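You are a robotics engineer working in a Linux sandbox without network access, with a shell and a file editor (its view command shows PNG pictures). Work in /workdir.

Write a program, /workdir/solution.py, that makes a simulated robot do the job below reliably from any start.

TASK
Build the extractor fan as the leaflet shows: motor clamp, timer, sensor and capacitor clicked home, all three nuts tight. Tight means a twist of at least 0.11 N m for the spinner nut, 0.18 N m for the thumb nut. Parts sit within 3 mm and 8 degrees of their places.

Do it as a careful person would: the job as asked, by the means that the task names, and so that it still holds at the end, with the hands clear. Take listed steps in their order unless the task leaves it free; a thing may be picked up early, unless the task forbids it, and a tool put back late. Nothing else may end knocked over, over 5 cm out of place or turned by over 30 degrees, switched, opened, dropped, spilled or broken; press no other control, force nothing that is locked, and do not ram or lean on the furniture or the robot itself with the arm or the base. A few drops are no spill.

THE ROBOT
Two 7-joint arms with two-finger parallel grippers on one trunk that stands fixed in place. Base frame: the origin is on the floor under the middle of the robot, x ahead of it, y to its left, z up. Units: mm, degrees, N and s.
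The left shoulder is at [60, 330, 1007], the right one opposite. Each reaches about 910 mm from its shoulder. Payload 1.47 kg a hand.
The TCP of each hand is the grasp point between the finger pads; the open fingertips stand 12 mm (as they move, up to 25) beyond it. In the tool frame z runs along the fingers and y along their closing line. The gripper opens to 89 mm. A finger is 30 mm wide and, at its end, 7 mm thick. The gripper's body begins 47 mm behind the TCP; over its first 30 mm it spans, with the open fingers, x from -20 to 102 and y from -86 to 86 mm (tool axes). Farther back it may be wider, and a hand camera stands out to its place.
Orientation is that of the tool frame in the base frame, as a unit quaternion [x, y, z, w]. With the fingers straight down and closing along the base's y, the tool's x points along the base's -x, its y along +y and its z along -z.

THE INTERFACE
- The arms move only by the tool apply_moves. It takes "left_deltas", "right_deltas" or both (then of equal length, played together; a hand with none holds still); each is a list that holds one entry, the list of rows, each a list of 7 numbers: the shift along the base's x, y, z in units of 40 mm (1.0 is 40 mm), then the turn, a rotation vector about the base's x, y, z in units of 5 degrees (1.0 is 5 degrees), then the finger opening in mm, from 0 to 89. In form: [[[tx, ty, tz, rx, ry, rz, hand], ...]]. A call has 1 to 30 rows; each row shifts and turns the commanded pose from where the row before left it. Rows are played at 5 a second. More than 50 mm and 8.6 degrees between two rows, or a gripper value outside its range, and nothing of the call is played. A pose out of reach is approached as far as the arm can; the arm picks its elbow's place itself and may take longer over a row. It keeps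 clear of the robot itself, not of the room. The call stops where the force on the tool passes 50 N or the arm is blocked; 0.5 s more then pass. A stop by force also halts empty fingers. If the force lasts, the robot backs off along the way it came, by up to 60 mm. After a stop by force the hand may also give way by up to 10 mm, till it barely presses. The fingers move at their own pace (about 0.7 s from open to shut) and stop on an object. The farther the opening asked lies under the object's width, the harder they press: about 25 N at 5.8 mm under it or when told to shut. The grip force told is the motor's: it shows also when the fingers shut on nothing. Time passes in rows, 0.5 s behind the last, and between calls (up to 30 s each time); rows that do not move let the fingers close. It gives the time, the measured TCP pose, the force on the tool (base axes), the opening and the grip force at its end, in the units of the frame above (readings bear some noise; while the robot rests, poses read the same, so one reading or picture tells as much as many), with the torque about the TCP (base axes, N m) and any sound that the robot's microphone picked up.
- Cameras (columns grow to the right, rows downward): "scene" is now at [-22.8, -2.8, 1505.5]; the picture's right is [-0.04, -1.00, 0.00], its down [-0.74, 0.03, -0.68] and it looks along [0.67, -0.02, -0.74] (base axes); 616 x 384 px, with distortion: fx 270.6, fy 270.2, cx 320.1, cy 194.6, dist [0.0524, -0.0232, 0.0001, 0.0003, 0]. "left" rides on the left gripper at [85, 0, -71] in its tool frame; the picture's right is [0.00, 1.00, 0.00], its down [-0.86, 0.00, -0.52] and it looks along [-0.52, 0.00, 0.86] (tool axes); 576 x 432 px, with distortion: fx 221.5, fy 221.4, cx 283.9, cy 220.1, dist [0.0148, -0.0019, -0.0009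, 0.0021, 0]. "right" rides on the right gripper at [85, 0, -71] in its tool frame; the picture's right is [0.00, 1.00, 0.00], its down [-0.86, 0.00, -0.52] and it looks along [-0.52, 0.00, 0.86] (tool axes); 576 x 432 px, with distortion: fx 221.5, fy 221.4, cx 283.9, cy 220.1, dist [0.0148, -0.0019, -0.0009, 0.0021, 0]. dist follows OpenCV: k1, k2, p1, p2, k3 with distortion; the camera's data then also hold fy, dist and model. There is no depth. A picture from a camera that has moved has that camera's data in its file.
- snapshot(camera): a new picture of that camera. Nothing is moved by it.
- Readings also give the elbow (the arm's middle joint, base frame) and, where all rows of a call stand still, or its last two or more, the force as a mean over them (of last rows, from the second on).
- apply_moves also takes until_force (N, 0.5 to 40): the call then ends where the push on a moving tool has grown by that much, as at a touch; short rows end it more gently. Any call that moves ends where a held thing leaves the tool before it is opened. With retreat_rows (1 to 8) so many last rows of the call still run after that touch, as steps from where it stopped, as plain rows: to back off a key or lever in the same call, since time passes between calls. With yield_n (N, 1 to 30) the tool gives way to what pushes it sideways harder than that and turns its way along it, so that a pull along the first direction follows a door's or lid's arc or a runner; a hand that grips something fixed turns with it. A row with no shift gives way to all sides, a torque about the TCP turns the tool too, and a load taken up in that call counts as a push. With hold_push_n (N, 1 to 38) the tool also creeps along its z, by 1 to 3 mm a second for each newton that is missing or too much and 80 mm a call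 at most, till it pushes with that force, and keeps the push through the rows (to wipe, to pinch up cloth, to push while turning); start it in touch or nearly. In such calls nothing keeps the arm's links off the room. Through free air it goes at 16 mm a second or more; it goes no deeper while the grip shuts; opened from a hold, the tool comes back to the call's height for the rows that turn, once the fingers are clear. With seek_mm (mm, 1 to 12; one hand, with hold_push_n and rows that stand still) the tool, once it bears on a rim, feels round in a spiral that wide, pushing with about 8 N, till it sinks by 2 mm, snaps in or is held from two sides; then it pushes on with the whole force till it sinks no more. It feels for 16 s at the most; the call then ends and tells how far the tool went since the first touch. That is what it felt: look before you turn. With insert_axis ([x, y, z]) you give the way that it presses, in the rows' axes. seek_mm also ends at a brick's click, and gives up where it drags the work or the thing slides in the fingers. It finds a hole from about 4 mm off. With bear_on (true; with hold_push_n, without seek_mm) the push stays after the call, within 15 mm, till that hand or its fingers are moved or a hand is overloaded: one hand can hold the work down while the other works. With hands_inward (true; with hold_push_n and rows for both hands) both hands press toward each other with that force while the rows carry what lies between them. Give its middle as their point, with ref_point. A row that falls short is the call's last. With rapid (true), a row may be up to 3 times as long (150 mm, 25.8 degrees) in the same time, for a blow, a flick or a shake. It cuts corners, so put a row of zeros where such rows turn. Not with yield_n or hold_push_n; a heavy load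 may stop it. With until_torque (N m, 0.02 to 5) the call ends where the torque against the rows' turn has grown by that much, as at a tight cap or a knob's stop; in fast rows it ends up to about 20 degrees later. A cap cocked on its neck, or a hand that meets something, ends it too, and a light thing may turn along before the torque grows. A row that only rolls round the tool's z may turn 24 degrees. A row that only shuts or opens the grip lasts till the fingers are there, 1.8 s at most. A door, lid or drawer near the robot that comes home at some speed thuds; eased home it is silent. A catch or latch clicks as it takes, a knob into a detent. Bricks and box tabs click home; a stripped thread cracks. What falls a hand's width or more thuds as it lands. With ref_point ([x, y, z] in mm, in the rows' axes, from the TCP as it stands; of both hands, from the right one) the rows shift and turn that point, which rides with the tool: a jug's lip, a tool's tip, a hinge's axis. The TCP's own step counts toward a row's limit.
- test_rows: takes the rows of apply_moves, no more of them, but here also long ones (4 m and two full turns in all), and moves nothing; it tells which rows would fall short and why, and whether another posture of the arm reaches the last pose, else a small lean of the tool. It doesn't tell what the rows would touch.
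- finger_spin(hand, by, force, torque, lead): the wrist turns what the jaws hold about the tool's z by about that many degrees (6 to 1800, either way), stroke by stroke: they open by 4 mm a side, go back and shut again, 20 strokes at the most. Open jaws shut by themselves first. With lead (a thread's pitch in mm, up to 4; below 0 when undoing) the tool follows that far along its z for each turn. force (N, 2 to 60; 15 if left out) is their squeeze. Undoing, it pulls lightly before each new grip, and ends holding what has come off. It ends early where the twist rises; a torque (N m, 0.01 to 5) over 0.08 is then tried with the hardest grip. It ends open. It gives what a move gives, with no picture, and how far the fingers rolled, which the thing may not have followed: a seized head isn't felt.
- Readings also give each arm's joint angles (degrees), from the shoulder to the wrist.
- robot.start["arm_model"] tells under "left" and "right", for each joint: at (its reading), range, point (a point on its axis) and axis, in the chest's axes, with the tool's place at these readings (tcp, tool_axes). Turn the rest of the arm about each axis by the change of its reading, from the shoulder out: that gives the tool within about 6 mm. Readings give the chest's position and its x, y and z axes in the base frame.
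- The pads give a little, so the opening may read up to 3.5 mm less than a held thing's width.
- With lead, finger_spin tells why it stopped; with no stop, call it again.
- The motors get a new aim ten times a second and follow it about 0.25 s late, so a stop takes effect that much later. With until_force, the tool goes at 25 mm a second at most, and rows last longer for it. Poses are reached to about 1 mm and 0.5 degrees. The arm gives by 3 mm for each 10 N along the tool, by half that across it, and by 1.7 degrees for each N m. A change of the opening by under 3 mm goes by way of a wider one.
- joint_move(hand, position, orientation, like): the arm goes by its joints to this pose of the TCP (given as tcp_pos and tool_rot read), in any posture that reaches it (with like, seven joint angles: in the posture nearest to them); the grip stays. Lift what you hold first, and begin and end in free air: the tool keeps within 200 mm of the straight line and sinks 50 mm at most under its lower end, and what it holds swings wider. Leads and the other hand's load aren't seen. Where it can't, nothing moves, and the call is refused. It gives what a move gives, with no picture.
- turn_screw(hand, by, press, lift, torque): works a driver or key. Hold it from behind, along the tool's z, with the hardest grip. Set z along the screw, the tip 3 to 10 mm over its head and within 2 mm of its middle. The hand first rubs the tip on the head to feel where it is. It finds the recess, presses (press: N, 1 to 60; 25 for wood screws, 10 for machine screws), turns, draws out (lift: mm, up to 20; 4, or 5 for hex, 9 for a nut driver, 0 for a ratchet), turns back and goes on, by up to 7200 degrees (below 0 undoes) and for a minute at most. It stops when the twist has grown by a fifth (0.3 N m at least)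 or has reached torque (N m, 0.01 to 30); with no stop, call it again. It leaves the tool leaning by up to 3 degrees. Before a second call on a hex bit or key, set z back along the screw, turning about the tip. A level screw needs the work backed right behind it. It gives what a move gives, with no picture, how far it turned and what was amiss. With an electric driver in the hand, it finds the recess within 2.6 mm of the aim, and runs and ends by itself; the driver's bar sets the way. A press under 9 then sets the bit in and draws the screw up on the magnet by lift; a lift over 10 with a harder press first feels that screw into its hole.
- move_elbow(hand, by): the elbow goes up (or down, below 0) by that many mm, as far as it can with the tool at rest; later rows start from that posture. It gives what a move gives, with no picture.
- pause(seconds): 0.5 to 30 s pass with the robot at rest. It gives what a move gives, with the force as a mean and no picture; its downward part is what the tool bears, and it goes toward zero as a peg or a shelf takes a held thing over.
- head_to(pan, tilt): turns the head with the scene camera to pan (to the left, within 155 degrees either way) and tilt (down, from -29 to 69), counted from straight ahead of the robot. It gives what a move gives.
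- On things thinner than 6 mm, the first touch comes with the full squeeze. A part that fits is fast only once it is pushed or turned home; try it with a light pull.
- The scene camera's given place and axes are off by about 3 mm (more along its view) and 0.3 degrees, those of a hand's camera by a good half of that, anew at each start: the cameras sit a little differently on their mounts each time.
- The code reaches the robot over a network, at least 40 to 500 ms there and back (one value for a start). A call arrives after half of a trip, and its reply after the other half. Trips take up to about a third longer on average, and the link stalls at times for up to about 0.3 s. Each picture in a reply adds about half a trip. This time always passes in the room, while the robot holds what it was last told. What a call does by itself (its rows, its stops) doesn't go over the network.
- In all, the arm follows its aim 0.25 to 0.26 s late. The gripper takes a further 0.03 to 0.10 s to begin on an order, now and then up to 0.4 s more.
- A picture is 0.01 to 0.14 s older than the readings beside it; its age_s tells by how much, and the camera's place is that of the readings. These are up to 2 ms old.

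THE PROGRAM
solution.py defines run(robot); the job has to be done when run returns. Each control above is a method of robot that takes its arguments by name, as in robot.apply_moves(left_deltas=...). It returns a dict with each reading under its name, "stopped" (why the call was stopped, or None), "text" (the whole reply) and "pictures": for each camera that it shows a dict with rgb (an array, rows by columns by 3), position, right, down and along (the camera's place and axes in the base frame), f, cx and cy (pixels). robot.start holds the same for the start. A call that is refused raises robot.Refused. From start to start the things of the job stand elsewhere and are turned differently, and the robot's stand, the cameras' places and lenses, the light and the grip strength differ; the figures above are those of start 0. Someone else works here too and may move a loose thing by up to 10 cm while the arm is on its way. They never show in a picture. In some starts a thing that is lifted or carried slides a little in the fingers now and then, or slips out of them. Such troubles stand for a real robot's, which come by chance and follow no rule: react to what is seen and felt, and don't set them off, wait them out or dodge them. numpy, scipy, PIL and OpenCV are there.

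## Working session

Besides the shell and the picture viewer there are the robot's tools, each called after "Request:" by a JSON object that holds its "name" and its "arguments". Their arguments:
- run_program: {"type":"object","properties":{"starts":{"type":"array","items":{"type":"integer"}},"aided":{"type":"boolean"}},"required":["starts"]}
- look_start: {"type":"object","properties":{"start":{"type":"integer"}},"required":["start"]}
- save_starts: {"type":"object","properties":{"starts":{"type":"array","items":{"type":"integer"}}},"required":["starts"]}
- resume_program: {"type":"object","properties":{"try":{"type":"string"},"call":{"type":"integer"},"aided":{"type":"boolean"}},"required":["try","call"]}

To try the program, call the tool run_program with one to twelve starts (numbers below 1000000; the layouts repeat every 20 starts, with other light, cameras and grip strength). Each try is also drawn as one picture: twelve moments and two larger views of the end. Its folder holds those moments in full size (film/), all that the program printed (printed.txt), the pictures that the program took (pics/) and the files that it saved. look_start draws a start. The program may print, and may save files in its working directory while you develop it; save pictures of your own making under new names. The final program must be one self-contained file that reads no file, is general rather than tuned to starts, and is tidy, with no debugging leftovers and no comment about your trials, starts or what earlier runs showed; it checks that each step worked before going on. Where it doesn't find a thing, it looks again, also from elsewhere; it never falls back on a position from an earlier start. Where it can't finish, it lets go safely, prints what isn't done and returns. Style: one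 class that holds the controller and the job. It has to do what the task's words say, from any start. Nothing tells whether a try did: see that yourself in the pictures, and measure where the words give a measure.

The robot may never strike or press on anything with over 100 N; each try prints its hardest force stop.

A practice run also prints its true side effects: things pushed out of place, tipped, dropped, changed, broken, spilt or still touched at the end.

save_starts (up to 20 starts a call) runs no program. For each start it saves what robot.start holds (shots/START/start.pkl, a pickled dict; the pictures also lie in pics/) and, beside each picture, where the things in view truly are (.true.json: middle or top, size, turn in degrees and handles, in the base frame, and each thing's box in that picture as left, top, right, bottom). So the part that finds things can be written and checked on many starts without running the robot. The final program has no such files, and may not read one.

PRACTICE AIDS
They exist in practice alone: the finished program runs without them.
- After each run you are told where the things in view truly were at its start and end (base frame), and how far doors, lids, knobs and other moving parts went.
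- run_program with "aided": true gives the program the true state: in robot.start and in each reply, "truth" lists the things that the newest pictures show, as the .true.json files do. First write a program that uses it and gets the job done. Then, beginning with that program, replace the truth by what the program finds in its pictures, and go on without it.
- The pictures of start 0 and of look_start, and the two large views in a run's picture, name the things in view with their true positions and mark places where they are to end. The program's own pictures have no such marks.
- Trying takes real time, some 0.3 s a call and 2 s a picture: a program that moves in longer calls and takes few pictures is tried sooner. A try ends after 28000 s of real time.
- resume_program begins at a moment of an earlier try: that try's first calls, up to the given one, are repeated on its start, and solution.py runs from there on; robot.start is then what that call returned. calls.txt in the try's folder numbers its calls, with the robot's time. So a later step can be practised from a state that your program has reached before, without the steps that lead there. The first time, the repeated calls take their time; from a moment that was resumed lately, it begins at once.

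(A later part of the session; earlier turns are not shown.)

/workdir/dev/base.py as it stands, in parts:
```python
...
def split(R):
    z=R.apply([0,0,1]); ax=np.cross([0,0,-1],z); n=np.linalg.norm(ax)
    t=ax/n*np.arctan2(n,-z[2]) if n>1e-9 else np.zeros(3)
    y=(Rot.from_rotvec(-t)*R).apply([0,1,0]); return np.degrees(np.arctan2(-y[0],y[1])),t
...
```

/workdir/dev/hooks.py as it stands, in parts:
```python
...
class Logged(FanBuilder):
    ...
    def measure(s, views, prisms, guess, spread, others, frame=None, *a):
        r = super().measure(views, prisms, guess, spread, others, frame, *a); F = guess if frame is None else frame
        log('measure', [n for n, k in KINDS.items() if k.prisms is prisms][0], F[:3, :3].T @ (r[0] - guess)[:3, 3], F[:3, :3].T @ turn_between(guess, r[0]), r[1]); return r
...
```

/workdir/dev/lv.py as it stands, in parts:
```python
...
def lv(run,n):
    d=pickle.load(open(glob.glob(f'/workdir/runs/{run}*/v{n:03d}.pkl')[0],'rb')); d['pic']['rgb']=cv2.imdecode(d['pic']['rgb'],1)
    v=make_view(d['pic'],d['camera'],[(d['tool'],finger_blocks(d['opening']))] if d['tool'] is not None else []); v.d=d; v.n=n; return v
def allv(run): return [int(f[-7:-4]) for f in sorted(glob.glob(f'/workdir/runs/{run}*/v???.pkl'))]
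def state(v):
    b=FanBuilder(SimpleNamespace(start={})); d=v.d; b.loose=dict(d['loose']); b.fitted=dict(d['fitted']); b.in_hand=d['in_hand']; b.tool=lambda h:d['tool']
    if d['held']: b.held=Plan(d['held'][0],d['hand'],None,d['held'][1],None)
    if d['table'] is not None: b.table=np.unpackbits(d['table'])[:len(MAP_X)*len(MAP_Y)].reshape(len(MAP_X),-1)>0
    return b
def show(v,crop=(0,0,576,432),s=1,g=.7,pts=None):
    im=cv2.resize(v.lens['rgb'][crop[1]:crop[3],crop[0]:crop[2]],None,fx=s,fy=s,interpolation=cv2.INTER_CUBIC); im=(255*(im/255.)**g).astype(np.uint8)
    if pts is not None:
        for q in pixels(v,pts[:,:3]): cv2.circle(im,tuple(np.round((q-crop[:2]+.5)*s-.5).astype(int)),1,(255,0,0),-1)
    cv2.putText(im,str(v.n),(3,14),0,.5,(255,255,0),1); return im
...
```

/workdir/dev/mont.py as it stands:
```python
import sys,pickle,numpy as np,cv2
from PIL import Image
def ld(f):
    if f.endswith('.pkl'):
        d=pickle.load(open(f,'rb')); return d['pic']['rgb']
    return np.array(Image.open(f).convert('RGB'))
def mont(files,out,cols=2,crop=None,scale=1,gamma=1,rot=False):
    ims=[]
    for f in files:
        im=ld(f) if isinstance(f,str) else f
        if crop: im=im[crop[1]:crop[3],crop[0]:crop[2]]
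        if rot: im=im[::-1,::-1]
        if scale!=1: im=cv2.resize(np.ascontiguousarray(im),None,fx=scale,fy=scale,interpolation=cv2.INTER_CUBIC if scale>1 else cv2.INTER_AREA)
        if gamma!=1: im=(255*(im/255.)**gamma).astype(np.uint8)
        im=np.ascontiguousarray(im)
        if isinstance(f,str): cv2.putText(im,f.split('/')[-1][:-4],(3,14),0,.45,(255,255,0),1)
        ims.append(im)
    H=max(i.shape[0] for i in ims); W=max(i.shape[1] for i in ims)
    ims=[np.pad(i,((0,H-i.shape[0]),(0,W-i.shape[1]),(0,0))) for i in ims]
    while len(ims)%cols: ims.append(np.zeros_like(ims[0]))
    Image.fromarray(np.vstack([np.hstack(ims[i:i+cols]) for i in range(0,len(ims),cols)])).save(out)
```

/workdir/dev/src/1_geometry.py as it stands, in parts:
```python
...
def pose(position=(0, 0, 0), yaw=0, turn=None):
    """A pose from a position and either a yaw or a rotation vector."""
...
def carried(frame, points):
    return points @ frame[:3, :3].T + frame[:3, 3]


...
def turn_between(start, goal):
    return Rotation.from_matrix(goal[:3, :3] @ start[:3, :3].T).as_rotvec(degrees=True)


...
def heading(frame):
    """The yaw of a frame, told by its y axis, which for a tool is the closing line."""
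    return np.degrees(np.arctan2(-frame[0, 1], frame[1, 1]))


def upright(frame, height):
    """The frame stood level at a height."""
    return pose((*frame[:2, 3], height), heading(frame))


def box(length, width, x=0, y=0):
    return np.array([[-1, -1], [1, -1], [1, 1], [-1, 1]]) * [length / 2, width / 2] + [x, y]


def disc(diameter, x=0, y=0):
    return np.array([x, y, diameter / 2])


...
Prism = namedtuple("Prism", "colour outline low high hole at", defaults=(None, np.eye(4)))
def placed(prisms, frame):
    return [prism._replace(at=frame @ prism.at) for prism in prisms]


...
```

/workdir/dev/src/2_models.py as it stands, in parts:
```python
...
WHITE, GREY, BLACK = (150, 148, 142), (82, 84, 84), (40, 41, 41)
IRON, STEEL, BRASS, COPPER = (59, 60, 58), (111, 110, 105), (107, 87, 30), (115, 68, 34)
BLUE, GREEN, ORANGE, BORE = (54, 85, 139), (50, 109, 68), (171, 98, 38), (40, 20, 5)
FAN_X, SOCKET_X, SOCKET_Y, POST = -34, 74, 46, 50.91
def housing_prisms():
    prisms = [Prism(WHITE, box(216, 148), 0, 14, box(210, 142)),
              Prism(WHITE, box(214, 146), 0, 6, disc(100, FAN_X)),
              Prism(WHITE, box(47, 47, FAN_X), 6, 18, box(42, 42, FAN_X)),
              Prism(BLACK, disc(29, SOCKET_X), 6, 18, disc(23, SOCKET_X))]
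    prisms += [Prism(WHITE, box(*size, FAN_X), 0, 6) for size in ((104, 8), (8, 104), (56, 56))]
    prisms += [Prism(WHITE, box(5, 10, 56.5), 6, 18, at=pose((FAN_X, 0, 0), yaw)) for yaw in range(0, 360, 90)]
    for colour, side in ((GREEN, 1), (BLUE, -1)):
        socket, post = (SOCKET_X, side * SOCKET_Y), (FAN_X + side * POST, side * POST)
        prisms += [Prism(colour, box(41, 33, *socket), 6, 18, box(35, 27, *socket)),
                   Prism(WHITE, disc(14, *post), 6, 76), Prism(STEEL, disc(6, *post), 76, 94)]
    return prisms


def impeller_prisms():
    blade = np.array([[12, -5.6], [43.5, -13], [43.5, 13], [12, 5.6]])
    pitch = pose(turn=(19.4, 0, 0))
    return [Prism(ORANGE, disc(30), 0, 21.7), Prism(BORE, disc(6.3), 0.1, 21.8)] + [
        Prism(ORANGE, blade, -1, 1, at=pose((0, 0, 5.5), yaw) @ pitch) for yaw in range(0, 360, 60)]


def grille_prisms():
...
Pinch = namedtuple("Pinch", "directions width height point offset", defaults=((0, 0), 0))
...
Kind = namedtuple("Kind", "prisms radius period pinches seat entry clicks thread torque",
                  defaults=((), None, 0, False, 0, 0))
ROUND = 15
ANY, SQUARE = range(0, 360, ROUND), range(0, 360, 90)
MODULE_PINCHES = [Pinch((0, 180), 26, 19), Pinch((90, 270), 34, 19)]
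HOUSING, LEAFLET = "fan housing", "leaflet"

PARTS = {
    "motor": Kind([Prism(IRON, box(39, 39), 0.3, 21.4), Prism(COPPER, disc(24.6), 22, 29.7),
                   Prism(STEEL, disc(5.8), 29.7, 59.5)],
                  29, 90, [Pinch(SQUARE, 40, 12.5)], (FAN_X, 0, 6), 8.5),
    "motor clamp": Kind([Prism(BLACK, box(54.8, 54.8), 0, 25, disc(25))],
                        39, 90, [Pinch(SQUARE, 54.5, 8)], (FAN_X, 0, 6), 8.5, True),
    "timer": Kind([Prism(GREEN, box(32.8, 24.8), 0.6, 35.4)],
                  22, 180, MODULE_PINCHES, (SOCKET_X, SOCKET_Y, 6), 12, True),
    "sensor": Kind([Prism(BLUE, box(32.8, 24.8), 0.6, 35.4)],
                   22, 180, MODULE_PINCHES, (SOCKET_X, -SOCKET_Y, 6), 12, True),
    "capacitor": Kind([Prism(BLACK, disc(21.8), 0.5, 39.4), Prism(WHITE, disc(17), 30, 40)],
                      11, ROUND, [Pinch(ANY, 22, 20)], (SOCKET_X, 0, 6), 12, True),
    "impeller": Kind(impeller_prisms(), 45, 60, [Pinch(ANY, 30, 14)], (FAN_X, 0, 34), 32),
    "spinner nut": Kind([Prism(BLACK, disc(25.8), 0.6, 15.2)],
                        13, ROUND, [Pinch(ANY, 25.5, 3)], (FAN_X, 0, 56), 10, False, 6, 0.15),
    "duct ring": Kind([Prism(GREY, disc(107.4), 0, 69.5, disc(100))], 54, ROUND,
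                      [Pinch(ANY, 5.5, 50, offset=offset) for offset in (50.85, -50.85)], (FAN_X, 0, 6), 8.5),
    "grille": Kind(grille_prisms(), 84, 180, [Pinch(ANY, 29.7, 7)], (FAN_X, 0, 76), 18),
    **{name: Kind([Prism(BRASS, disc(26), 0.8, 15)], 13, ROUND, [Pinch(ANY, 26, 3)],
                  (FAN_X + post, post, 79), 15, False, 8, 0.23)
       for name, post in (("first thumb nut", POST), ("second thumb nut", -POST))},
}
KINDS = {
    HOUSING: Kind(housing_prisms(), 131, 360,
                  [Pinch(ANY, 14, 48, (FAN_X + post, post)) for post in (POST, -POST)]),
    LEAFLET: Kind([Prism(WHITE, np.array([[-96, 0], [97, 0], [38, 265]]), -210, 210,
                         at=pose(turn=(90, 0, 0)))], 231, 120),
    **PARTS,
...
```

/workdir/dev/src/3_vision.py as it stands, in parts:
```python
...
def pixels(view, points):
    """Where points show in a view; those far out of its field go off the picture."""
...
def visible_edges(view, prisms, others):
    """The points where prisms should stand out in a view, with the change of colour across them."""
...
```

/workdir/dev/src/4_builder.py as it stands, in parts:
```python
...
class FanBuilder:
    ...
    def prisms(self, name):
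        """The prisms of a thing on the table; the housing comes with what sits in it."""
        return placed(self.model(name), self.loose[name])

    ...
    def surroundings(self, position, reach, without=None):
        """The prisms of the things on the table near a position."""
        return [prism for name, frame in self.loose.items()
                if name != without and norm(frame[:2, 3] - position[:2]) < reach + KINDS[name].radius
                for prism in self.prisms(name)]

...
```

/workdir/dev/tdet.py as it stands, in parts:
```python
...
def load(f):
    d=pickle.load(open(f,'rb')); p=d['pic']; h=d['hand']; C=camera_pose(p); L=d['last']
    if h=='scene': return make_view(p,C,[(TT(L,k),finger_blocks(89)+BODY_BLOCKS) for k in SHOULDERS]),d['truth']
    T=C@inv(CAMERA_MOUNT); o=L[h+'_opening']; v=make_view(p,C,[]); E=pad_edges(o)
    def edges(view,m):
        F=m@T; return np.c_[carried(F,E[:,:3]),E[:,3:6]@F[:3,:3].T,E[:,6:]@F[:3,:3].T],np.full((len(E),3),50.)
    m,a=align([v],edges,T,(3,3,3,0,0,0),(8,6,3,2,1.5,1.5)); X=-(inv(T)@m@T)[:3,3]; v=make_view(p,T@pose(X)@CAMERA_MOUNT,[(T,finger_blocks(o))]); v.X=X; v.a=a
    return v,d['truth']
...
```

View /workdir/dev/t.png

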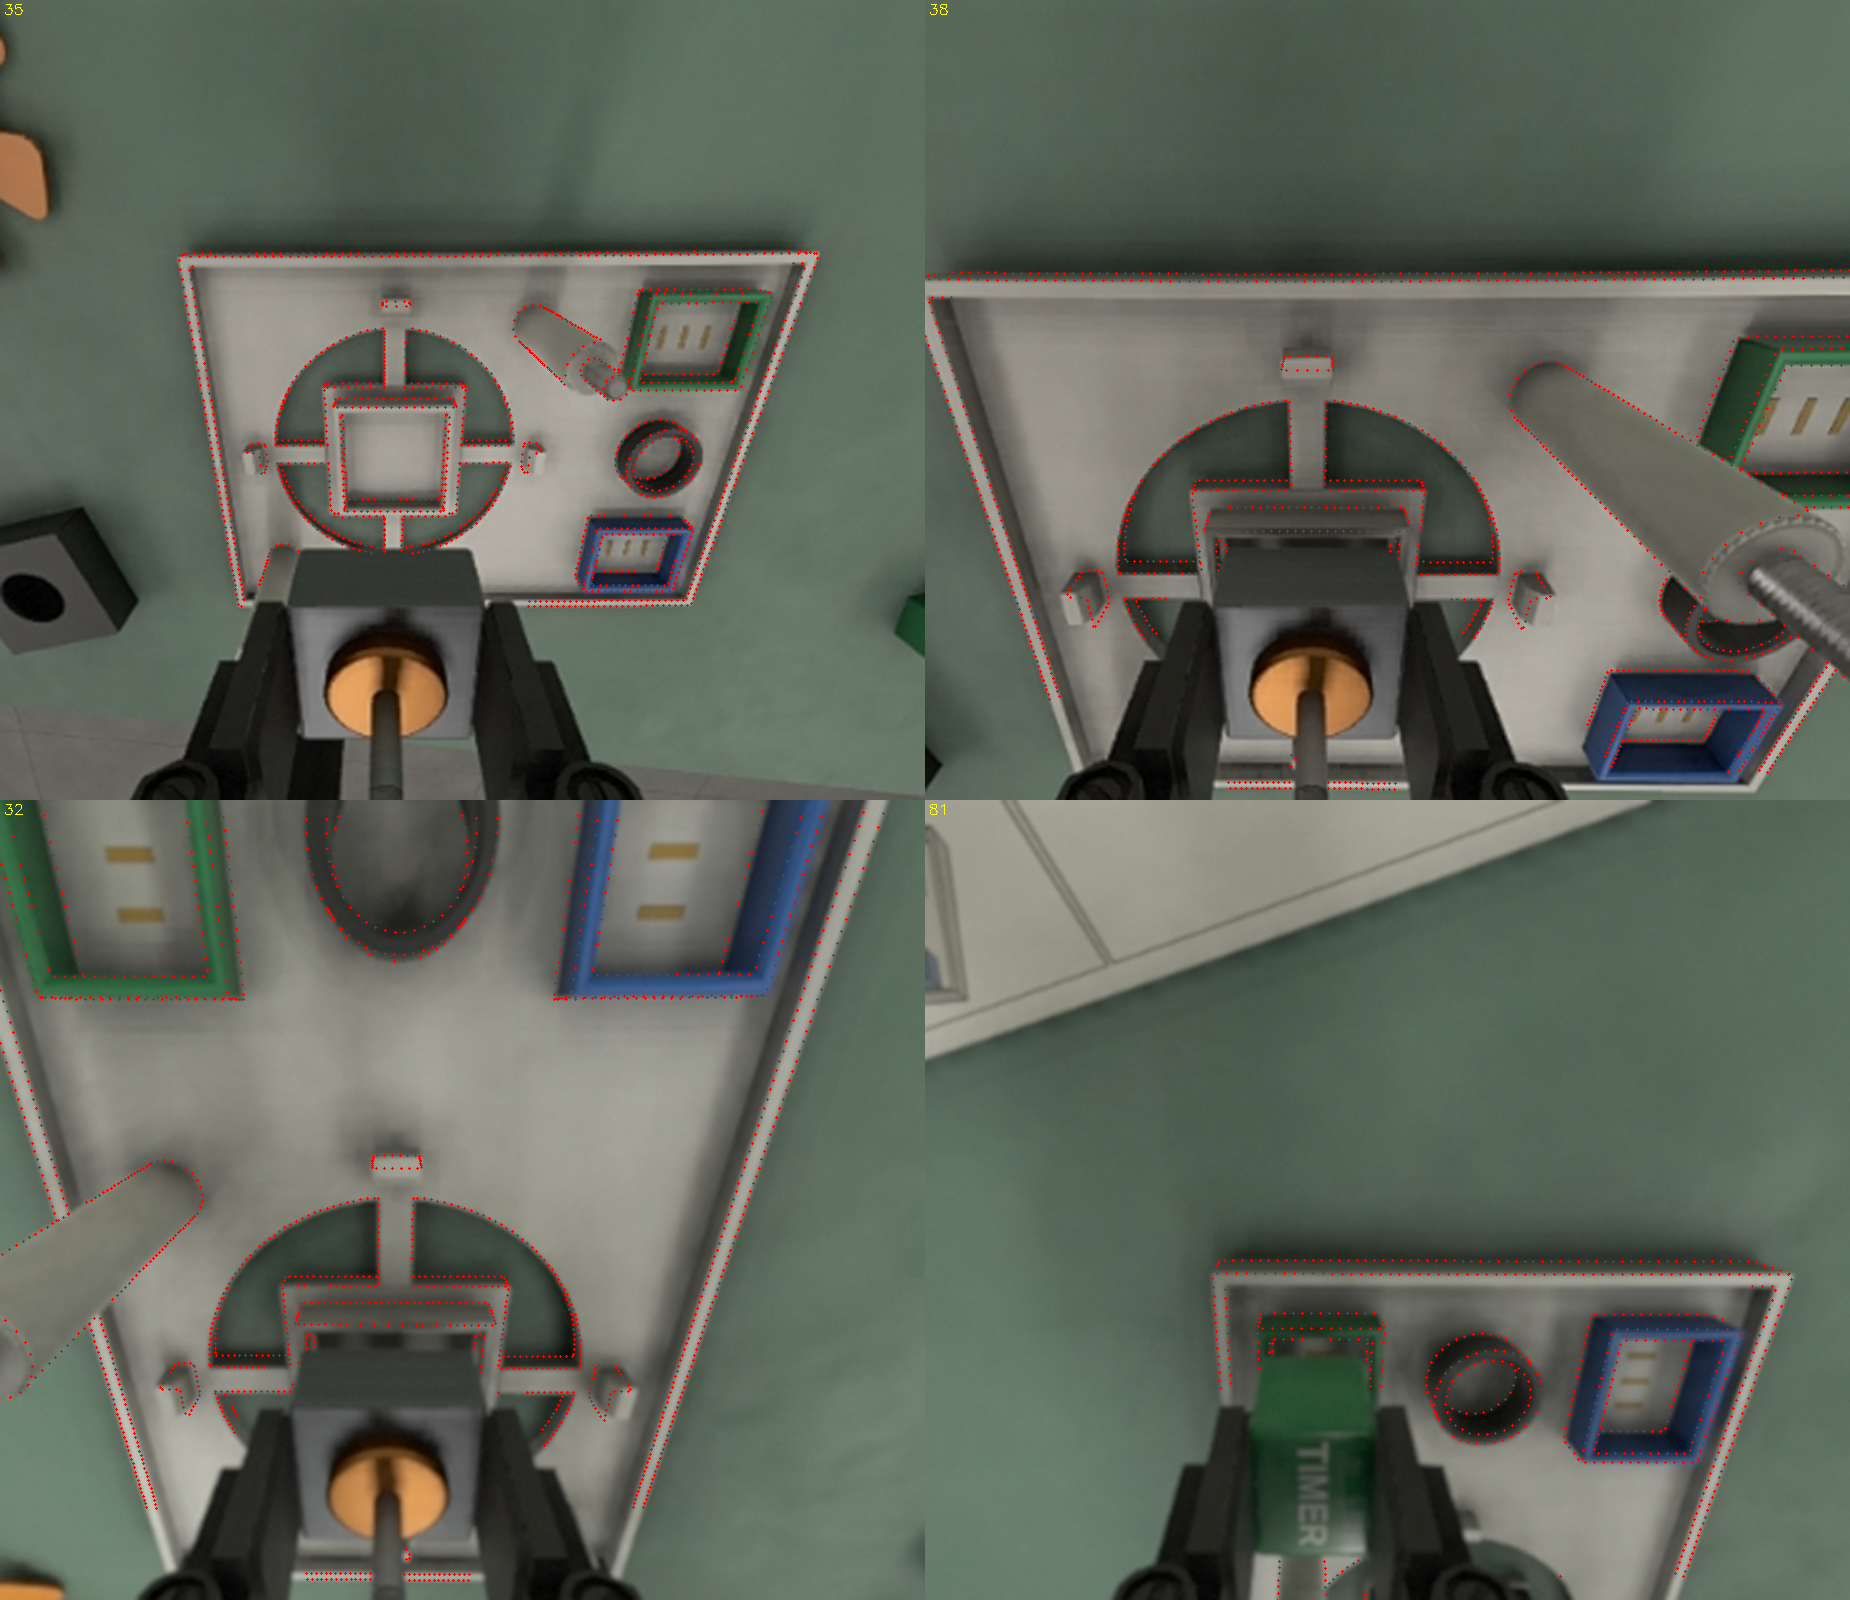

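```bash
cd /workdir; sed -i 's/box(5, 10, 56.5), 6, 18/box(5, 10, 58.5), 6, 18/' dev/src/2_models.py; cat dev/tdet.py | head -30; cat > /tmp/a.py <<'E'
exec(open('/workdir/dev/lv.py').read().split("if __name__")[0])
for run in ('011_start42','011_start41'):
  for n in allv(run)[2:24]+allv(run)[24::9]:
    v=lv(run,n); b=state(v)
    if HOUSING not in b.loose: continue
    H=b.loose[HOUSING]; P=KINDS[HOUSING].prisms; O=b.load()+b.prisms(HOUSING)[len(P):]+b.surroundings(H[:3,3],200,HOUSING)
    t0=time.time()
    G,a=b.measure([v],P,H,(4,4,3,0,0,2),O,None,(8,5,3,2,1.5)); t1=time.time()-t0
    K,a2=b.measure([v],P,G,(4,4,3,.3,.3,2),O)
    t=[t for t in v.d['truth'] if t['name']=='fan housing']
    if not t: continue
    print(n,v.d['hand'][0],v.d['tool'][:3,3].round(),'%4.0f'%heading(v.d['tool']),(G[:3,3]-[*t[0]['centre'][:2],740]).round(1),'%.1f %.2f'%(heading(G),a),(K-G)[:3,3].round(1),turn_between(G,K).round(2),'%.2f %.1fs'%(a2,t1))
E
python3 /tmp/a.py
```

```text
import sys,glob,pickle,time; sys.path.insert(0,'/workdir/dev')
for f in sorted(glob.glob('/workdir/dev/src/[123]_*.py')): exec(open(f).read())
from mont import mont
TN={'fan housing':HOUSING,'fan motor':'motor','motor clamp':'motor clamp','timer module':'timer','humidity sensor':'sensor','capacitor':'capacitor','impeller':'impeller','spinner nut':'spinner nut','duct ring':'duct ring','fan grille':'grille','thumb nut':'thumb nut','fan leaflet':LEAFLET}
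def TT(L,h):
    T=np.eye(4); T[:3,:3]=Rotation.from_quat(L[h+'_tool_rot']).as_matrix(); T[:3,3]=L[h+'_tcp_pos']; return T
def load(f):
    d=pickle.load(open(f,'rb')); p=d['pic']; h=d['hand']; C=camera_pose(p); L=d['last']
    if h=='scene': return make_view(p,C,[(TT(L,k),finger_blocks(89)+BODY_BLOCKS) for k in SHOULDERS]),d['truth']
    T=C@inv(CAMERA_MOUNT); o=L[h+'_opening']; v=make_view(p,C,[]); E=pad_edges(o)
    def edges(view,m):
        F=m@T; return np.c_[carried(F,E[:,:3]),E[:,3:6]@F[:3,:3].T,E[:,6:]@F[:3,:3].T],np.full((len(E),3),50.)
    m,a=align([v],edges,T,(3,3,3,0,0,0),(8,6,3,2,1.5,1.5)); X=-(inv(T)@m@T)[:3,3]; v=make_view(p,T@pose(X)@CAMERA_MOUNT,[(T,finger_blocks(o))]); v.X=X; v.a=a
    return v,d['truth']
if __name__=='__main__':
  ims=[]
  for s in [f'/workdir/runs/010_start{a}' for a in sys.argv[1:]] or sorted(glob.glob('/workdir/runs/010_*')):
    t0=time.time(); V=[];TR={}
    for n in ('scene','left1','right1'):
        v,tr=load(f'{s}/{n}.pkl'); V.append(v); lay_on_table(v,740)
    for f in glob.glob(s+'/*.pkl'):
        for t in pickle.load(open(f,'rb'))['truth']: TR[TN[t['name']],tuple(t['centre'])]=t
    top=table_outline(V); free=[v.seen&top for v in V]; out=[]; W=[]
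    for n in sorted(KINDS,key=lambda n:-KINDS[n].radius):
        k=KINDS[n]; t1=time.time()
        sc,T=detect(k.prisms,k,V,free,740,likely_places(k,V,free,740,2 if k.radius>100 else 3 if k.radius>40 else 8 if k.period==ROUND else 5))
        def edges(view,m): return visible_edges(view,placed(k.prisms,m@T),W)
        m,a=align(V[1:],edges,T,(5,5,0,0,0,0 if k.period==ROUND else 5),(3,2,1.5)); T=m@T
        P=placed(k.prisms,T); W+=P
        for v,fr in zip(V,free): fr&=~covered(P,v,740)
12 l [469. 269. 883.] -179 [1.4 2.6 0. ] -81.6 0.00 [0. 0. 0.] [0. 0. 0.] 0.00 0.0s
16 l [468. 268. 778.] -179 [1.4 2.6 0. ] -81.6 0.00 [0. 0. 0.] [0. 0. 0.] 0.00 0.0s
22 l [ 595.  259. 1071.]  180 [ 2.1 -0.5  0.5] -81.6 0.85 [ 0. -0.  0.] [ 0.04 -0.03  0.01] 0.84 0.3s
25 r [ 594. -330. 1070.]  180 [ 2.1  1.2 -0.8] -81.6 0.79 [ 0. -0. -0.] [ 0.04  0.02 -0.01] 0.79 0.3s
28 l [468. 269. 884.]  178 [1.4 2.6 0. ] -81.6 0.00 [0. 0. 0.] [0. 0. 0.] 0.00 0.0s
32 l [466. 269. 775.]  179 [1.4 2.6 0. ] -81.6 0.00 [0. 0. 0.] [0. 0. 0.] 0.00 0.0s
35 l [594. -59. 895.] -172 [ 1.4 -1.2 -0.3] -81.7 0.86 [ 0. -0.  0.] [ 0.08 -0.   -0.01] 0.85 0.4s
38 l [593. -65. 795.] -172 [ 1.3 -1.4 -0.3] -81.7 0.73 [ 0.  -0.1  0. ] [ 0.11 -0.03 -0.02] 0.72 0.4s
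47 l [593. -67. 797.] -172 [ 1.2 -1.5 -0.1] -81.7 0.71 [ 0.  -0.1  0. ] [ 0.09 -0.02 -0.01] 0.72 0.5s
56 l [593. -66. 798.] -172 [ 1.4 -1.7 -0.2] -81.7 0.77 [-0. -0.  0.] [ 0.05  0.01 -0.01] 0.77 0.5s
64 l [592. -66. 797.] -172 [ 1.1 -1.6 -0.4] -81.7 0.72 [-0. -0.  0.] [ 0.04  0.05 -0.02] 0.73 0.5s
68 l [594. -65. 797.] -172 [ 1.4 -1.5 -0.4] -81.7 0.75 [-0. -0.  0.] [ 0.06  0.02 -0.01] 0.76 0.5s
77 l [593. -69. 798.] -172 [ 1.3 -1.4 -0.3] -81.7 0.72 [-0. -0.  0.] [ 0.03  0.04 -0.01] 0.74 0.6s
81 l [593. -65. 797.] -172 [ 1.1 -1.9 -0.2] -81.7 0.72 [ 0.  -0.1  0. ] [ 0.08  0.02 -0.01] 0.73 0.5s
88 l [590. -66. 798.] -172 [ 1.2 -1.7 -0.2] -81.7 0.68 [-0.  -0.1  0.1] [ 0.07  0.05 -0.03] 0.69 0.5s
97 l [595. -66. 797.] -172 [ 1.1 -1.6 -0.3] -81.7 0.73 [-0. -0.  0.] [ 0.07 -0.   -0.01] 0.74 0.5s
103 l [592. -68. 798.] -172 [ 1.2 -1.8 -0.3] -81.7 0.73 [-0. -0.  0.] [ 0.07  0.01 -0.01] 0.74 0.6s
113 l [594. -64. 884.] -172 [ 1.5 -1.6 -0.4] -81.7 0.82 [ 0.  -0.   0.1] [ 0.11 -0.07 -0.02] 0.82 0.5s
116 r [512.  88. 884.] -158 [ 0.4  0.8 -1.8] -81.7 0.78 [ 0.  -0.1  0.2] [-0.15 -0.38  0.04] 0.78 0.4s
120 r [510.  89. 771.] -158 [ 0.6  0.2 -1.6] -81.4 0.60 [0.1 0.  0.6] [-0.41 -0.42  0.15] 0.63 0.3s
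123 r [593. -66. 892.] -172 [ 0.7  0.8 -2. ] -81.8 0.78 [-0. -0.  0.] [ 0.05  0.1  -0.  ] 0.78 0.4s
126 r [591. -61. 792.] -172 [ 0.3  0.7 -2.2] -81.7 0.70 [ 0.  -0.1  0. ] [ 0.12  0.02 -0.01] 0.72 0.5s
137 r [591. -62. 884.] -172 [ 1.2  1.5 -2. ] -81.8 0.81 [ 0. -0.  0.] [ 0.1  -0.02 -0.02] 0.81 0.4s
175 r [ 652. -163.  808.]   98 [ 0.5  0.8 -1.9] -82.3 0.81 [ 0.  -0.1  0.1] [-0.02 -0.1  -0.02] 0.81 0.4s
242 r [ 590. -300.  904.]   97 [ 0.9  1.2 -1.9] -83.1 0.85 [ 0.1  0.5 -0.4] [ 0.15 -0.03  0.09] 0.84 0.3s
282 r [ 648. -162.  807.]   97 [ 0.5  0.9 -2. ] -83.4 0.79 [ 0.  -0.1  0.1] [-0.07 -0.12 -0.02] 0.79 0.4s
363 r [ 589. -299.  903.]   97 [ 1.8  1.1 -2. ] -84.1 0.79 [-0.   0.6 -0.6] [ 0.08 -0.03  0.14] 0.83 0.2s
419 r [ 645. -164.  809.]   96 [ 0.6  1.3 -1.9] -84.0 0.77 [ 0.1 -0.1  0.1] [-0.05 -0.13 -0.03] 0.78 0.3s
479 r [ 591. -300.  904.]   96 [ 1.3  1.3 -3.7] -84.5 0.77 [ 0.   0.6 -0.8] [-0.04  0.07  0.14] 0.74 0.2s
531 r [ 643. -165.  808.]   95 [ 0.8  1.  -1.7] -84.8 0.77 [ 0. -0.  0.] [-0.05 -0.07 -0.01] 0.77 0.4s
590 r [ 590. -301.  902.]   94 [ 1.2  1.  -1.8] -85.6 0.81 [-0.   0.1 -0.1] [ 0.06 -0.02  0.03] 0.81 0.2s
640 r [ 637. -164.  810.]   94 [ 0.4  1.4 -1.9] -86.2 0.82 [ 0.  -0.1  0.1] [-0.04 -0.11 -0.02] 0.80 0.3s
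695 r [ 590. -301.  905.]   93 [ 0.4  0.5 -3.5] -86.7 0.66 [-0.   0.1 -0.5] [-0.19  0.03 -0.01] 0.76 0.2s
747 r [ 634. -164.  808.]   93 [ 0.1  1.6 -1.6] -87.0 0.80 [ 0.  -0.1  0. ] [-0.08 -0.12 -0.01] 0.79 0.4s
814 r [ 592. -299.  903.]   92 [ 1.6 -0.3 -1.5] -87.8 0.67 [ 0.1  0.1 -0.6] [-0.   -0.02 -0.07] 0.86 0.2s
11 r [ 566. -200.  884.] -169 [ 1.4  0.8 -2.2] -3.4 0.78 [-0.  0. -0.] [0.03 0.01 0.  ] 0.78 0.5s
15 r [ 565. -200.  814.] -168 [ 1.4  0.2 -2.3] -3.8 0.75 [-0. -0. -0.] [ 0.02  0.03 -0.01] 0.75 0.6s
19 r [ 559. -199.  885.] -169 [ 1.5  0.6 -2.1] -4.2 0.79 [0. 0. 0.] [-0.01 -0.    0.  ] 0.78 0.5s
21 r [ 487. -100.  883.]  172 [ 1.6  0.9 -2.5] -4.2 0.76 [ 0.  -0.   0.1] [ 0.12 -0.02 -0.01] 0.77 0.4s
26 r [488. -99. 777.]  169 [ 1.9  0.5 -2. ] -4.2 0.72 [-0.  -0.1 -0. ] [ 0.33 -0.12 -0.08] 0.75 0.4s
29 r [ 613. -151.  897.]  176 [ 1.8  0.9 -2.2] -4.3 0.78 [ 0.  0. -0.] [ 0.01 -0.06 -0.  ] 0.78 0.5s
32 r [ 613. -150.  798.]  176 [ 1.5  0.2 -2.5] -4.3 0.72 [-0. -0.  0.] [0.02 0.05 0.01] 0.72 0.6s
43 r [ 612. -152.  883.]  176 [ 1.6  0.8 -2.2] -4.5 0.81 [ 0. -0.  0.] [ 0.07 -0.03  0.  ] 0.81 0.6s
45 r [633.  58. 884.] -140 [ 1.5  0.4 -2.5] -4.5 0.79 [ 0.  -0.2 -0.2] [-0.13 -0.1   0.02] 0.80 0.4s
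50 r [632.  58. 770.] -140 [ 1.8 -0.5 -1.8] -4.2 0.69 [ 0.  -1.1 -0.5] [-0.08 -0.02 -0.  ] 0.71 0.2s
53 r [ 611. -150.  890.]  175 [ 1.4  0.7 -1.9] -4.5 0.78 [ 0. -0.  0.] [ 0.12 -0.01  0.01] 0.78 0.4s
56 r [ 613. -150.  792.]  176 [ 1.5  0.5 -2.2] -4.5 0.68 [ 0. -0. -0.] [ 0.05 -0.04 -0.01] 0.68 0.5s
67 r [ 613. -152.  883.]  176 [ 1.7  0.7 -2.1] -4.4 0.82 [ 0. -0.  0.] [ 0.06 -0.03  0.  ] 0.82 0.5s
69 r [ 443. -481.  888.]   95 [ 1.6  0.6 -0.2] -4.1 0.66 [ 0.1  0.  -0. ] [ 0.01 -0.01 -0.  ] 0.66 0.2s
75 r [ 445. -487.  787.]   97 [1.6 0.7 0. ] -4.4 0.00 [0. 0. 0.] [ 0.  0. -0.] 0.00 0.0s
78 r [ 724. -115.  905.]  175 [ 1.7  1.1 -2.1] -4.5 0.78 [-0.   0.   0.2] [0.11 0.15 0.01] 0.75 0.3s
81 r [ 721. -111.  808.]  176 [ 1.3  0.4 -2.5] -4.4 0.75 [0.1 0.1 0.4] [ 0.38  0.08 -0.05] 0.76 0.4s
90 r [ 721. -114.  810.]  175 [ 1.   0.2 -2.4] -4.3 0.76 [0.1 0.1 0.3] [ 0.28  0.09 -0.09] 0.76 0.4s
99 r [ 722. -112.  811.]  175 [ 0.8 -0.5 -2.3] -4.2 0.72 [0.1 0.1 0.3] [ 0.33  0.04 -0.04] 0.74 0.3s
108 r [ 720. -112.  809.]  175 [ 0.6 -0.  -2.5] -4.0 0.76 [0.1 0.1 0.3] [ 0.31  0.07 -0.05] 0.78 0.4s
117 r [ 722. -113.  810.]  176 [ 0.5 -0.4 -2.5] -3.9 0.80 [0.1 0.2 0.3] [ 0.26  0.08 -0.12] 0.80 0.4s
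126 r [ 720. -114.  810.]  176 [ 1.1  0.2 -2.6] -4.0 0.77 [0.1 0.1 0.3] [ 0.28  0.07 -0.08] 0.79 0.4s
135 r [ 721. -112.  811.]  176 [ 1.  -0.3 -2.4] -3.8 0.76 [0.1 0.1 0.3] [ 0.32  0.06 -0.09] 0.75 0.4s
211 r [ 609. -301.  886.]  176 [ 1.6  0.3 -1.9] -3.6 0.76 [ 0.   0.1 -0.2] [0.17 0.06 0.07] 0.75 0.5s
260 r [ 717. -109.  808.]  177 [ 1.3 -0.2 -2.7] -2.5 0.74 [0.1 0.1 0.3] [ 0.33  0.04 -0.06] 0.75 0.4s
329 r [ 608. -322.  886.]  178 [ 1.   0.7 -1.7] -2.7 0.73 [ 0.1  0.2 -0.4] [0.24 0.   0.08] 0.72 0.4s
384 r [ 711. -111.  809.]  178 [ 0.8 -0.3 -2.5] -1.9 0.76 [0.1 0.1 0.3] [ 0.3   0.1  -0.07] 0.75 0.4s
455 r [ 609. -319.  884.]  178 [ 1.6  0.8 -2.1] -2.4 0.71 [ 0.   0.1 -0.2] [ 0.3  -0.18  0.05] 0.71 0.5s
509 r [ 713. -111.  807.]  178 [ 0.6  0.4 -2.5] -1.9 0.71 [ 0.1 -0.   0.3] [ 0.32  0.08 -0.  ] 0.75 0.4s
584 r [ 610. -321.  884.]  178 [ 0.6  0.5 -1.9] -1.9 0.71 [ 0.   0.2 -0.2] [ 0.32 -0.16  0.02] 0.73 0.4s
641 r [ 709. -111.  809.]  178 [ 0.4 -0.2 -2.5] -1.9 0.76 [0.1 0.  0.3] [ 0.29  0.1  -0.02] 0.78 0.4s
711 r [ 609. -321.  885.]  179 [ 0.7  0.2 -1.7] -0.7 0.70 [ 0.   0.2 -0.2] [ 0.32 -0.18  0.  ] 0.72 0.5s
763 r [ 703. -107.  807.] -180 [ 1.1  0.1 -2.3] 0.2 0.73 [ 0.1 -0.   0.3] [ 0.34  0.04 -0.01] 0.77 0.4s
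```

```bash
cd /workdir; awk '/look v29 /,/look v45 /' runs/011_start41/log.txt | cut -c1-150; awk '/look v78 /,/look v108 /' runs/011_start41/log.txt | cut -c1-150;  awk '/look v56 /,/look v67 /' runs/011_start41/log.txt | cut -c1-150
```

```text
   look v29 right bias [1.41, -0.22, -1.1]
   measure fan housing [0.52, 0.18, 0.0] [0.0, 0.0, -0.02] 0.84
   measure motor [-0.9, 0.0, 0.21] [-0.0, -2.09, 0.0] 0.56
  .30 apply t78 r n2 p[611.3, -150.4, 897.5] F[-0.2, 0.3, -2.4] M0.01 o39.9 
  .31 apply t83 r n21 p[611.5, -149.3, 799.3] F[0.1, -0.3, -2.7] M-0.01 o39.9 
  look v32 right bias [1.57, -0.49, -1.31]
  measure fan housing [-0.14, -0.67, 0.0] [0.0, 0.0, -0.04] 0.80
   measure motor [-0.83, 0.0, 0.91] [-0.0, -0.83, -0.0] 0.47
   .33 apply t85 r n2 p[610.8, -151.4, 795.2] F[-1.0, -0.4, -1.3] M0.0 o39.9 
   .34 apply t86 r n2 p[611.1, -150.4, 795.6] F[0.2, -0.2, -2.1] M-0.05 o39.9 
   .35 apply t87 r n2 p[611.1, -150.5, 795.9] F[-0.8, -0.4, -1.8] M0.01 o39.9 
   .36 apply t89 r n2 p[611.1, -150.5, 795.8] F[0.2, 0.7, -1.9] M-0.03 o39.9 
   .37 apply t90 r n2 p[609.8, -151.5, 795.1] F[-0.9, 0.2, -2.4] M0.0 o39.9 
   .38 apply t91 r n2 p[610.0, -150.3, 795.6] F[0.3, 1.2, -1.7] M0.01 o39.9 
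  settled [0.79, -0.57, -0.11] [-0.32, 0.16, -0.04]
  .39 apply t94 r n8 p[610.2, -150.8, 784.6] F[0.2, 0.2, -2.3] M0.04 o39.9 {'stopped': "stopped in row 8 (right hand): the force on the tool changed b
  LOW motor <-0.6 0.0 0.1 y0.2 t0.4> True
  .40 apply t95 r n2 p[610.2, -150.8, 784.7] F[0.4, 0.5, -0.5] M-0.01 o49.3 
 >confirm motor right
  .41 apply t97 r n6 p[611.0, -152.2, 885.1] F[-0.1, 0.3, 0.4] M0.0 o49.3 
  .42 apply t99 r n2 p[611.1, -152.1, 884.9] F[0.8, -0.2, 0.4] M0.02 o88.5 
   look v43 right bias [1.37, -0.09, -1.51]
   measure fan housing [-1.1, 0.53, 0.0] [0.0, 0.0, -0.13] 0.81
  measure motor [-0.51, -0.3, 0.17] [-0.0, 0.0, -1.46] 0.27
  TRUTH [[fan housing [645.00 -154.00 787.00] -4.00 0 [740.00 834.00]] [fan motor [611.00 -151.00 776.00] -94.00 0 [746.00 806.00]]]
 <confirm [<-35.1 -0.3 6.3 y-1.3 t0.4> 0.27]
>fit motor clamp
 >take Plan(motor clamp right w54.5 g<0.0 0.0 29.9 y-90.0 t0.0> -> <612.6 -150.6 746.0 y-94.4 t0.0>)
  .44 apply t103 r n7 p[631.8, 57.9, 885.3] F[0.2, -0.8, 0.0] M0.0 o88.5 
  look v45 right bias [1.26, 0.09, -1.51]
   look v78 right bias [1.6, -0.08, -1.03]
   measure fan housing [-0.69, 0.1, 0.0] [0.0, 0.0, 0.06] 0.73
   measure timer [-1.23, 0.0, 1.12] [-0.0, -1.43, 0.0] 0.96
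  .79 apply t161 r n2 p[720.0, -112.0, 907.5] F[1.0, -0.8, -0.8] M0.01 o26.1 
  .80 apply t166 r n21 p[719.6, -111.3, 810.1] F[-0.6, 0.1, -1.0] M-0.01 o26.1 
  look v81 right bias [1.45, -0.13, -1.6]
  measure fan housing [0.61, -0.52, 0.0] [0.0, 0.0, 0.08] 0.75
   measure timer [2.4, -0.0, -0.8] [0.0, 2.22, -0.0] 0.51
   .82 apply t168 r n2 p[720.9, -112.5, 808.6] F[-0.2, 1.0, -0.9] M0.0 o26.1 
   .83 apply t169 r n2 p[719.9, -113.7, 808.8] F[0.3, -0.8, -0.5] M0.05 o26.1 
   .84 apply t171 r n2 p[719.9, -113.7, 808.7] F[-0.6, -0.6, -0.9] M0.0 o26.1 
   .85 apply t172 r n2 p[720.4, -113.0, 808.6] F[-0.3, 0.3, -0.8] M0.01 o26.1 
   .86 apply t173 r n2 p[720.5, -112.9, 808.7] F[0.0, -0.2, -1.0] M0.02 o26.1 
   .87 apply t174 r n2 p[720.6, -113.8, 808.6] F[0.7, 0.4, -0.1] M0.04 o26.1 
  settled [-0.28, 0.44, 0.05] [-0.06, -0.2, 0.27]
  .88 apply t177 r n9 p[721.2, -113.6, 800.2] F[2.0, 0.9, -1.2] M-0.01 o26.1 {'stopped': "stopped in row 7 (right hand): the force on the tool changed
  LOW timer <1.0 -0.2 6.1 y-0.3 t0.1> True
  .89 apply t178 r n4 p[719.8, -113.7, 812.0] F[-0.6, 0.0, -0.4] M0.02 o26.1 
  look v90 right bias [1.43, -0.23, -1.73]
  measure fan housing [-0.22, -0.13, 0.0] [0.0, 0.0, 0.07] 0.77
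   measure timer [2.56, -0.0, -0.93] [0.0, 2.08, -0.0] 0.52
   .91 apply t180 r n2 p[719.7, -113.8, 808.5] F[-0.6, -0.2, -0.4] M0.01 o26.1 
   .92 apply t182 r n2 p[720.6, -112.8, 808.4] F[-1.1, -0.2, 0.1] M0.01 o26.1 
   .93 apply t183 r n2 p[720.7, -112.9, 809.6] F[0.1, 0.9, -0.9] M-0.02 o26.1 
   .94 apply t184 r n2 p[719.7, -113.7, 808.5] F[-0.1, -0.2, -1.0] M0.03 o26.1 
   .95 apply t186 r n2 p[720.1, -114.0, 808.5] F[-0.1, -0.5, -0.8] M-0.03 o26.1 
   .96 apply t187 r n2 p[720.0, -112.6, 808.6] F[-0.1, 0.7, 0.2] M0.02 o26.1 
  settled [0.05, -0.65, 0.18] [-0.01, -0.17, 0.35]
  .97 apply t189 r n9 p[720.7, -113.2, 801.2] F[1.0, -0.5, -0.7] M0.03 o26.1 {'stopped': "stopped in row 7 (right hand): the force on the tool changed
  LOW timer <0.7 0.0 6.9 y-0.4 t0.1> True
  .98 apply t191 r n4 p[720.5, -112.4, 812.3] F[0.2, 0.6, -0.2] M0.0 o26.1 
  look v99 right bias [1.35, -0.05, -1.45]
  measure fan housing [-0.27, 0.41, 0.0] [0.0, 0.0, -0.03] 0.73
   measure timer [1.39, 0.0, -0.36] [-0.0, 1.1, 0.0] 0.56
   .100 apply t193 r n2 p[718.7, -113.5, 807.5] F[0.7, 0.3, 0.4] M0.0 o26.1 
   .101 apply t194 r n2 p[718.9, -113.4, 809.6] F[0.2, -0.5, -0.1] M0.01 o26.1 
   .102 apply t195 r n2 p[718.8, -111.9, 808.7] F[-0.3, -0.3, 0.2] M-0.03 o26.1 
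   .103 apply t196 r n2 p[718.8, -113.5, 808.4] F[0.4, 0.1, 0.3] M0.04 o26.1 
   .104 apply t198 r n2 p[718.8, -113.4, 808.4] F[-0.2, 0.7, 0.4] M0.02 o26.1 
   .105 apply t199 r n2 p[718.8, -112.4, 808.4] F[0.2, 0.9, -0.2] M-0.02 o26.1 
  settled [0.1, -0.56, 0.1] [0.0, -0.16, 0.33]
  .106 apply t201 r n9 p[720.3, -112.4, 801.1] F[1.3, 0.5, -1.1] M0.02 o26.1 {'stopped': "stopped in row 6 (right hand): the force on the tool changed
  LOW timer <0.6 0.5 7.1 y-0.5 t0.3> True
  .107 apply t202 r n3 p[718.6, -112.0, 810.8] F[0.2, 0.4, -0.7] M-0.02 o26.1 
  look v108 right bias [1.43, 0.06, -1.32]
  look v56 right bias [1.16, 0.18, -1.76]
  measure fan housing [0.22, -0.19, 0.0] [0.0, 0.0, -0.03] 0.76
   measure motor clamp [-1.84, -0.0, 2.0] [0.0, -2.29, 0.0] 0.91
   .57 apply t125 r n2 p[611.9, -150.8, 788.7] F[0.9, -0.3, -0.9] M0.02 o54.9 
   .58 apply t126 r n2 p[611.0, -150.7, 790.0] F[0.6, -0.2, -0.5] M0.01 o54.9 
   .59 apply t127 r n2 p[611.0, -150.7, 789.9] F[0.4, -0.5, 0.2] M0.03 o54.9 
   .60 apply t129 r n2 p[611.5, -151.3, 789.2] F[-0.6, 0.3, -1.2] M0.0 o54.9 
   .61 apply t130 r n2 p[611.5, -151.3, 789.2] F[-0.6, -0.9, -0.5] M0.03 o54.9 
   .62 apply t131 r n2 p[611.4, -150.4, 789.3] F[-0.6, -0.6, -0.4] M0.0 o54.9 
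  settled [-0.05, -0.41, 0.1] [0.26, 0.04, -0.13]
  .63 apply t134 r n8 p[611.8, -150.8, 777.6] F[-0.5, -0.6, -1.0] M-0.04 o54.9 {'stopped': "stopped in row 8 (right hand): the force on the tool chang
  LOW motor clamp <0.4 0.2 -0.3 y-89.9 t0.1> True
  >click right
  .64 apply t135 r n2 p[612.0, -150.7, 778.9] F[-0.1, -0.6, 0.2] M0.02 o64.4 
 >confirm motor clamp right
  .65 apply t137 r n6 p[611.8, -151.8, 884.3] F[0.0, -0.2, 0.4] M-0.01 o64.4 
  .66 apply t139 r n2 p[611.8, -151.8, 884.2] F[-0.7, -0.7, -0.7] M-0.02 o88.8 
   look v67 right bias [1.45, -0.32, -1.25]
```

```bash
cd /workdir/dev; python3 - <<'E'
s=open('src/2_models.py').read()
old=s[s.index("PARTS = {"):s.index("KINDS = {")]
new='''PARTS = {
    "motor": Kind([Prism(IRON, box(40, 40), 0, 22), Prism(COPPER, disc(25), 22, 28), Prism(STEEL, disc(6), 28, 60)],
                  29, 90, [Pinch(SQUARE, 40, 13)], (FAN_X, 0, 6), 12),
    "motor clamp": Kind([Prism(BLACK, box(55, 55), 0, 26, disc(25))],
                        39, 90, [Pinch(SQUARE, 54.5, 8)], (FAN_X, 0, 6), 12, True),
    "timer": Kind([Prism(GREEN, box(34, 26), 0, 36)], 22, 180, MODULE_PINCHES, (SOCKET_X, SOCKET_Y, 6), 12, True),
    "sensor": Kind([Prism(BLUE, box(34, 26), 0, 36)], 22, 180, MODULE_PINCHES, (SOCKET_X, -SOCKET_Y, 6), 12, True),
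    "capacitor": Kind([Prism(BLACK, disc(22), 0, 39.6), Prism(WHITE, disc(17), 30, 40)],
                      11, ROUND, [Pinch(ANY, 22, 20)], (SOCKET_X, 0, 6), 12, True),
    "impeller": Kind(impeller_prisms(), 45, 60, [Pinch(ANY, 30, 14)], (FAN_X, 0, 34), 32),
    "spinner nut": Kind([Prism(BLACK, disc(26), 0, 16)],
                        13, ROUND, [Pinch(ANY, 25.5, 3)], (FAN_X, 0, 56), 10, False, 6, 0.15),
    "duct ring": Kind([Prism(GREY, disc(107), 0, 70, disc(100))], 54, ROUND,
                      [Pinch(ANY, 5.5, 50, offset=offset) for offset in (50.85, -50.85)], (FAN_X, 0, 6), 12),
    "grille": Kind(grille_prisms(), 84, 180, [Pinch(ANY, 29.7, 7)], (FAN_X, 0, 76), 18),
    **{name: Kind([Prism(BRASS, disc(26), 0, 16)], 13, ROUND, [Pinch(ANY, 26, 3)],
                  (FAN_X + post, post, 79), 15, False, 8, 0.23)
       for name, post in (("first thumb nut", POST), ("second thumb nut", -POST))},
}
'''
s=s.replace(old,new); open('src/2_models.py','w').write(s)
E
cd /workdir; cat > /tmp/a.py <<'E'
exec(open('/workdir/dev/lv.py').read().split("if __name__")[0])
ims=[]
for run,n,name,lev in (('011_start42',32,'motor',.3),('011_start41',26,'motor',2.3),('011_start41',50,'motor clamp',2.3),('011_start42',120,'motor clamp',2),('011_start41',75,'timer',2.3),('011_start42',143,'timer',2),('011_start41',21,'motor',2.3),('011_start41',69,'timer',2.3)):
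    v=lv(run,n); v.camera[2,3]+=lev; b=state(v); T=v.d['tool']
    H=b.loose[name]; P=KINDS[name].prisms; Fr=pose(H[:3,3],heading(T))
    F,a=b.measure([v],P,H,(3,3,0,0,0,3),[],Fr,(8,5,3,2,1.5)); print(n,name,(inv(upright(T,740))@F)[:3,3].round(2),round(heading(F)-heading(T),1),a)
    G,a=b.measure([v],P,F,(3,3,3,0,0,2),[],Fr); print('   ',(Fr[:3,:3].T@(G-F)[:3,3]).round(2),turn_between(F,G).round(2),a)
    L,ch=visible_edges(v,placed(P,F),[])
    c=pixels(v,carried(F,np.array([[0,0,20.]])))[0].astype(int); r=75 if n not in (21,69) else 37
    ims.append(show(v,(c[0]-r,c[1]-r,c[0]+r,c[1]+r),240/r,.6,L))
mont(ims,'/workdir/dev/t.png',4)
E
python3 /tmp/a.py
```

```text
32 motor [1.25 0.02 0.  ] -179.3 0.6807511737089202
    [ 0.73 -0.02 -1.03] [ 0.    0.   -0.09] 0.7464788732394366
26 motor [0.97 0.04 0.  ] -179.6 0.6728110599078341
    [ 0.83 -0.03 -1.13] [ 0.    0.   -0.06] 0.6713615023474179
50 motor clamp [1.06 0.06 0.  ] 90.2 0.7195767195767195
    [-0.16 -0.    0.15] [ 0.  0. -0.] 0.7195767195767195
120 motor clamp [0.99 0.01 0.  ] 179.8 0.6939890710382514
    [-0.25  0.03  0.25] [ 0.    0.   -0.03] 0.6978021978021978
75 timer [-0.09 -0.96  0.  ] -180.1 0.5901639344262295
    [ 1.12  0.28 -2.42] [0.   0.   0.01] 0.8275862068965517
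143 timer [ 2.31 -0.58  0.  ] -181.0 0.543859649122807
    [ 0.83  0.21 -1.21] [0.   0.   0.09] 0.7068965517241379
21 motor [0.63 0.33 0.  ] -180.1 0.5172413793103449
    [ 0.93  0.07 -3.03] [ 0.  0. -0.] 0.5416666666666666
69 timer [-6.63 -0.9   0.  ] -179.6 0.7532467532467533
    [ 0.68  0.07 -2.21] [0.   0.   0.06] 0.8266666666666667
```

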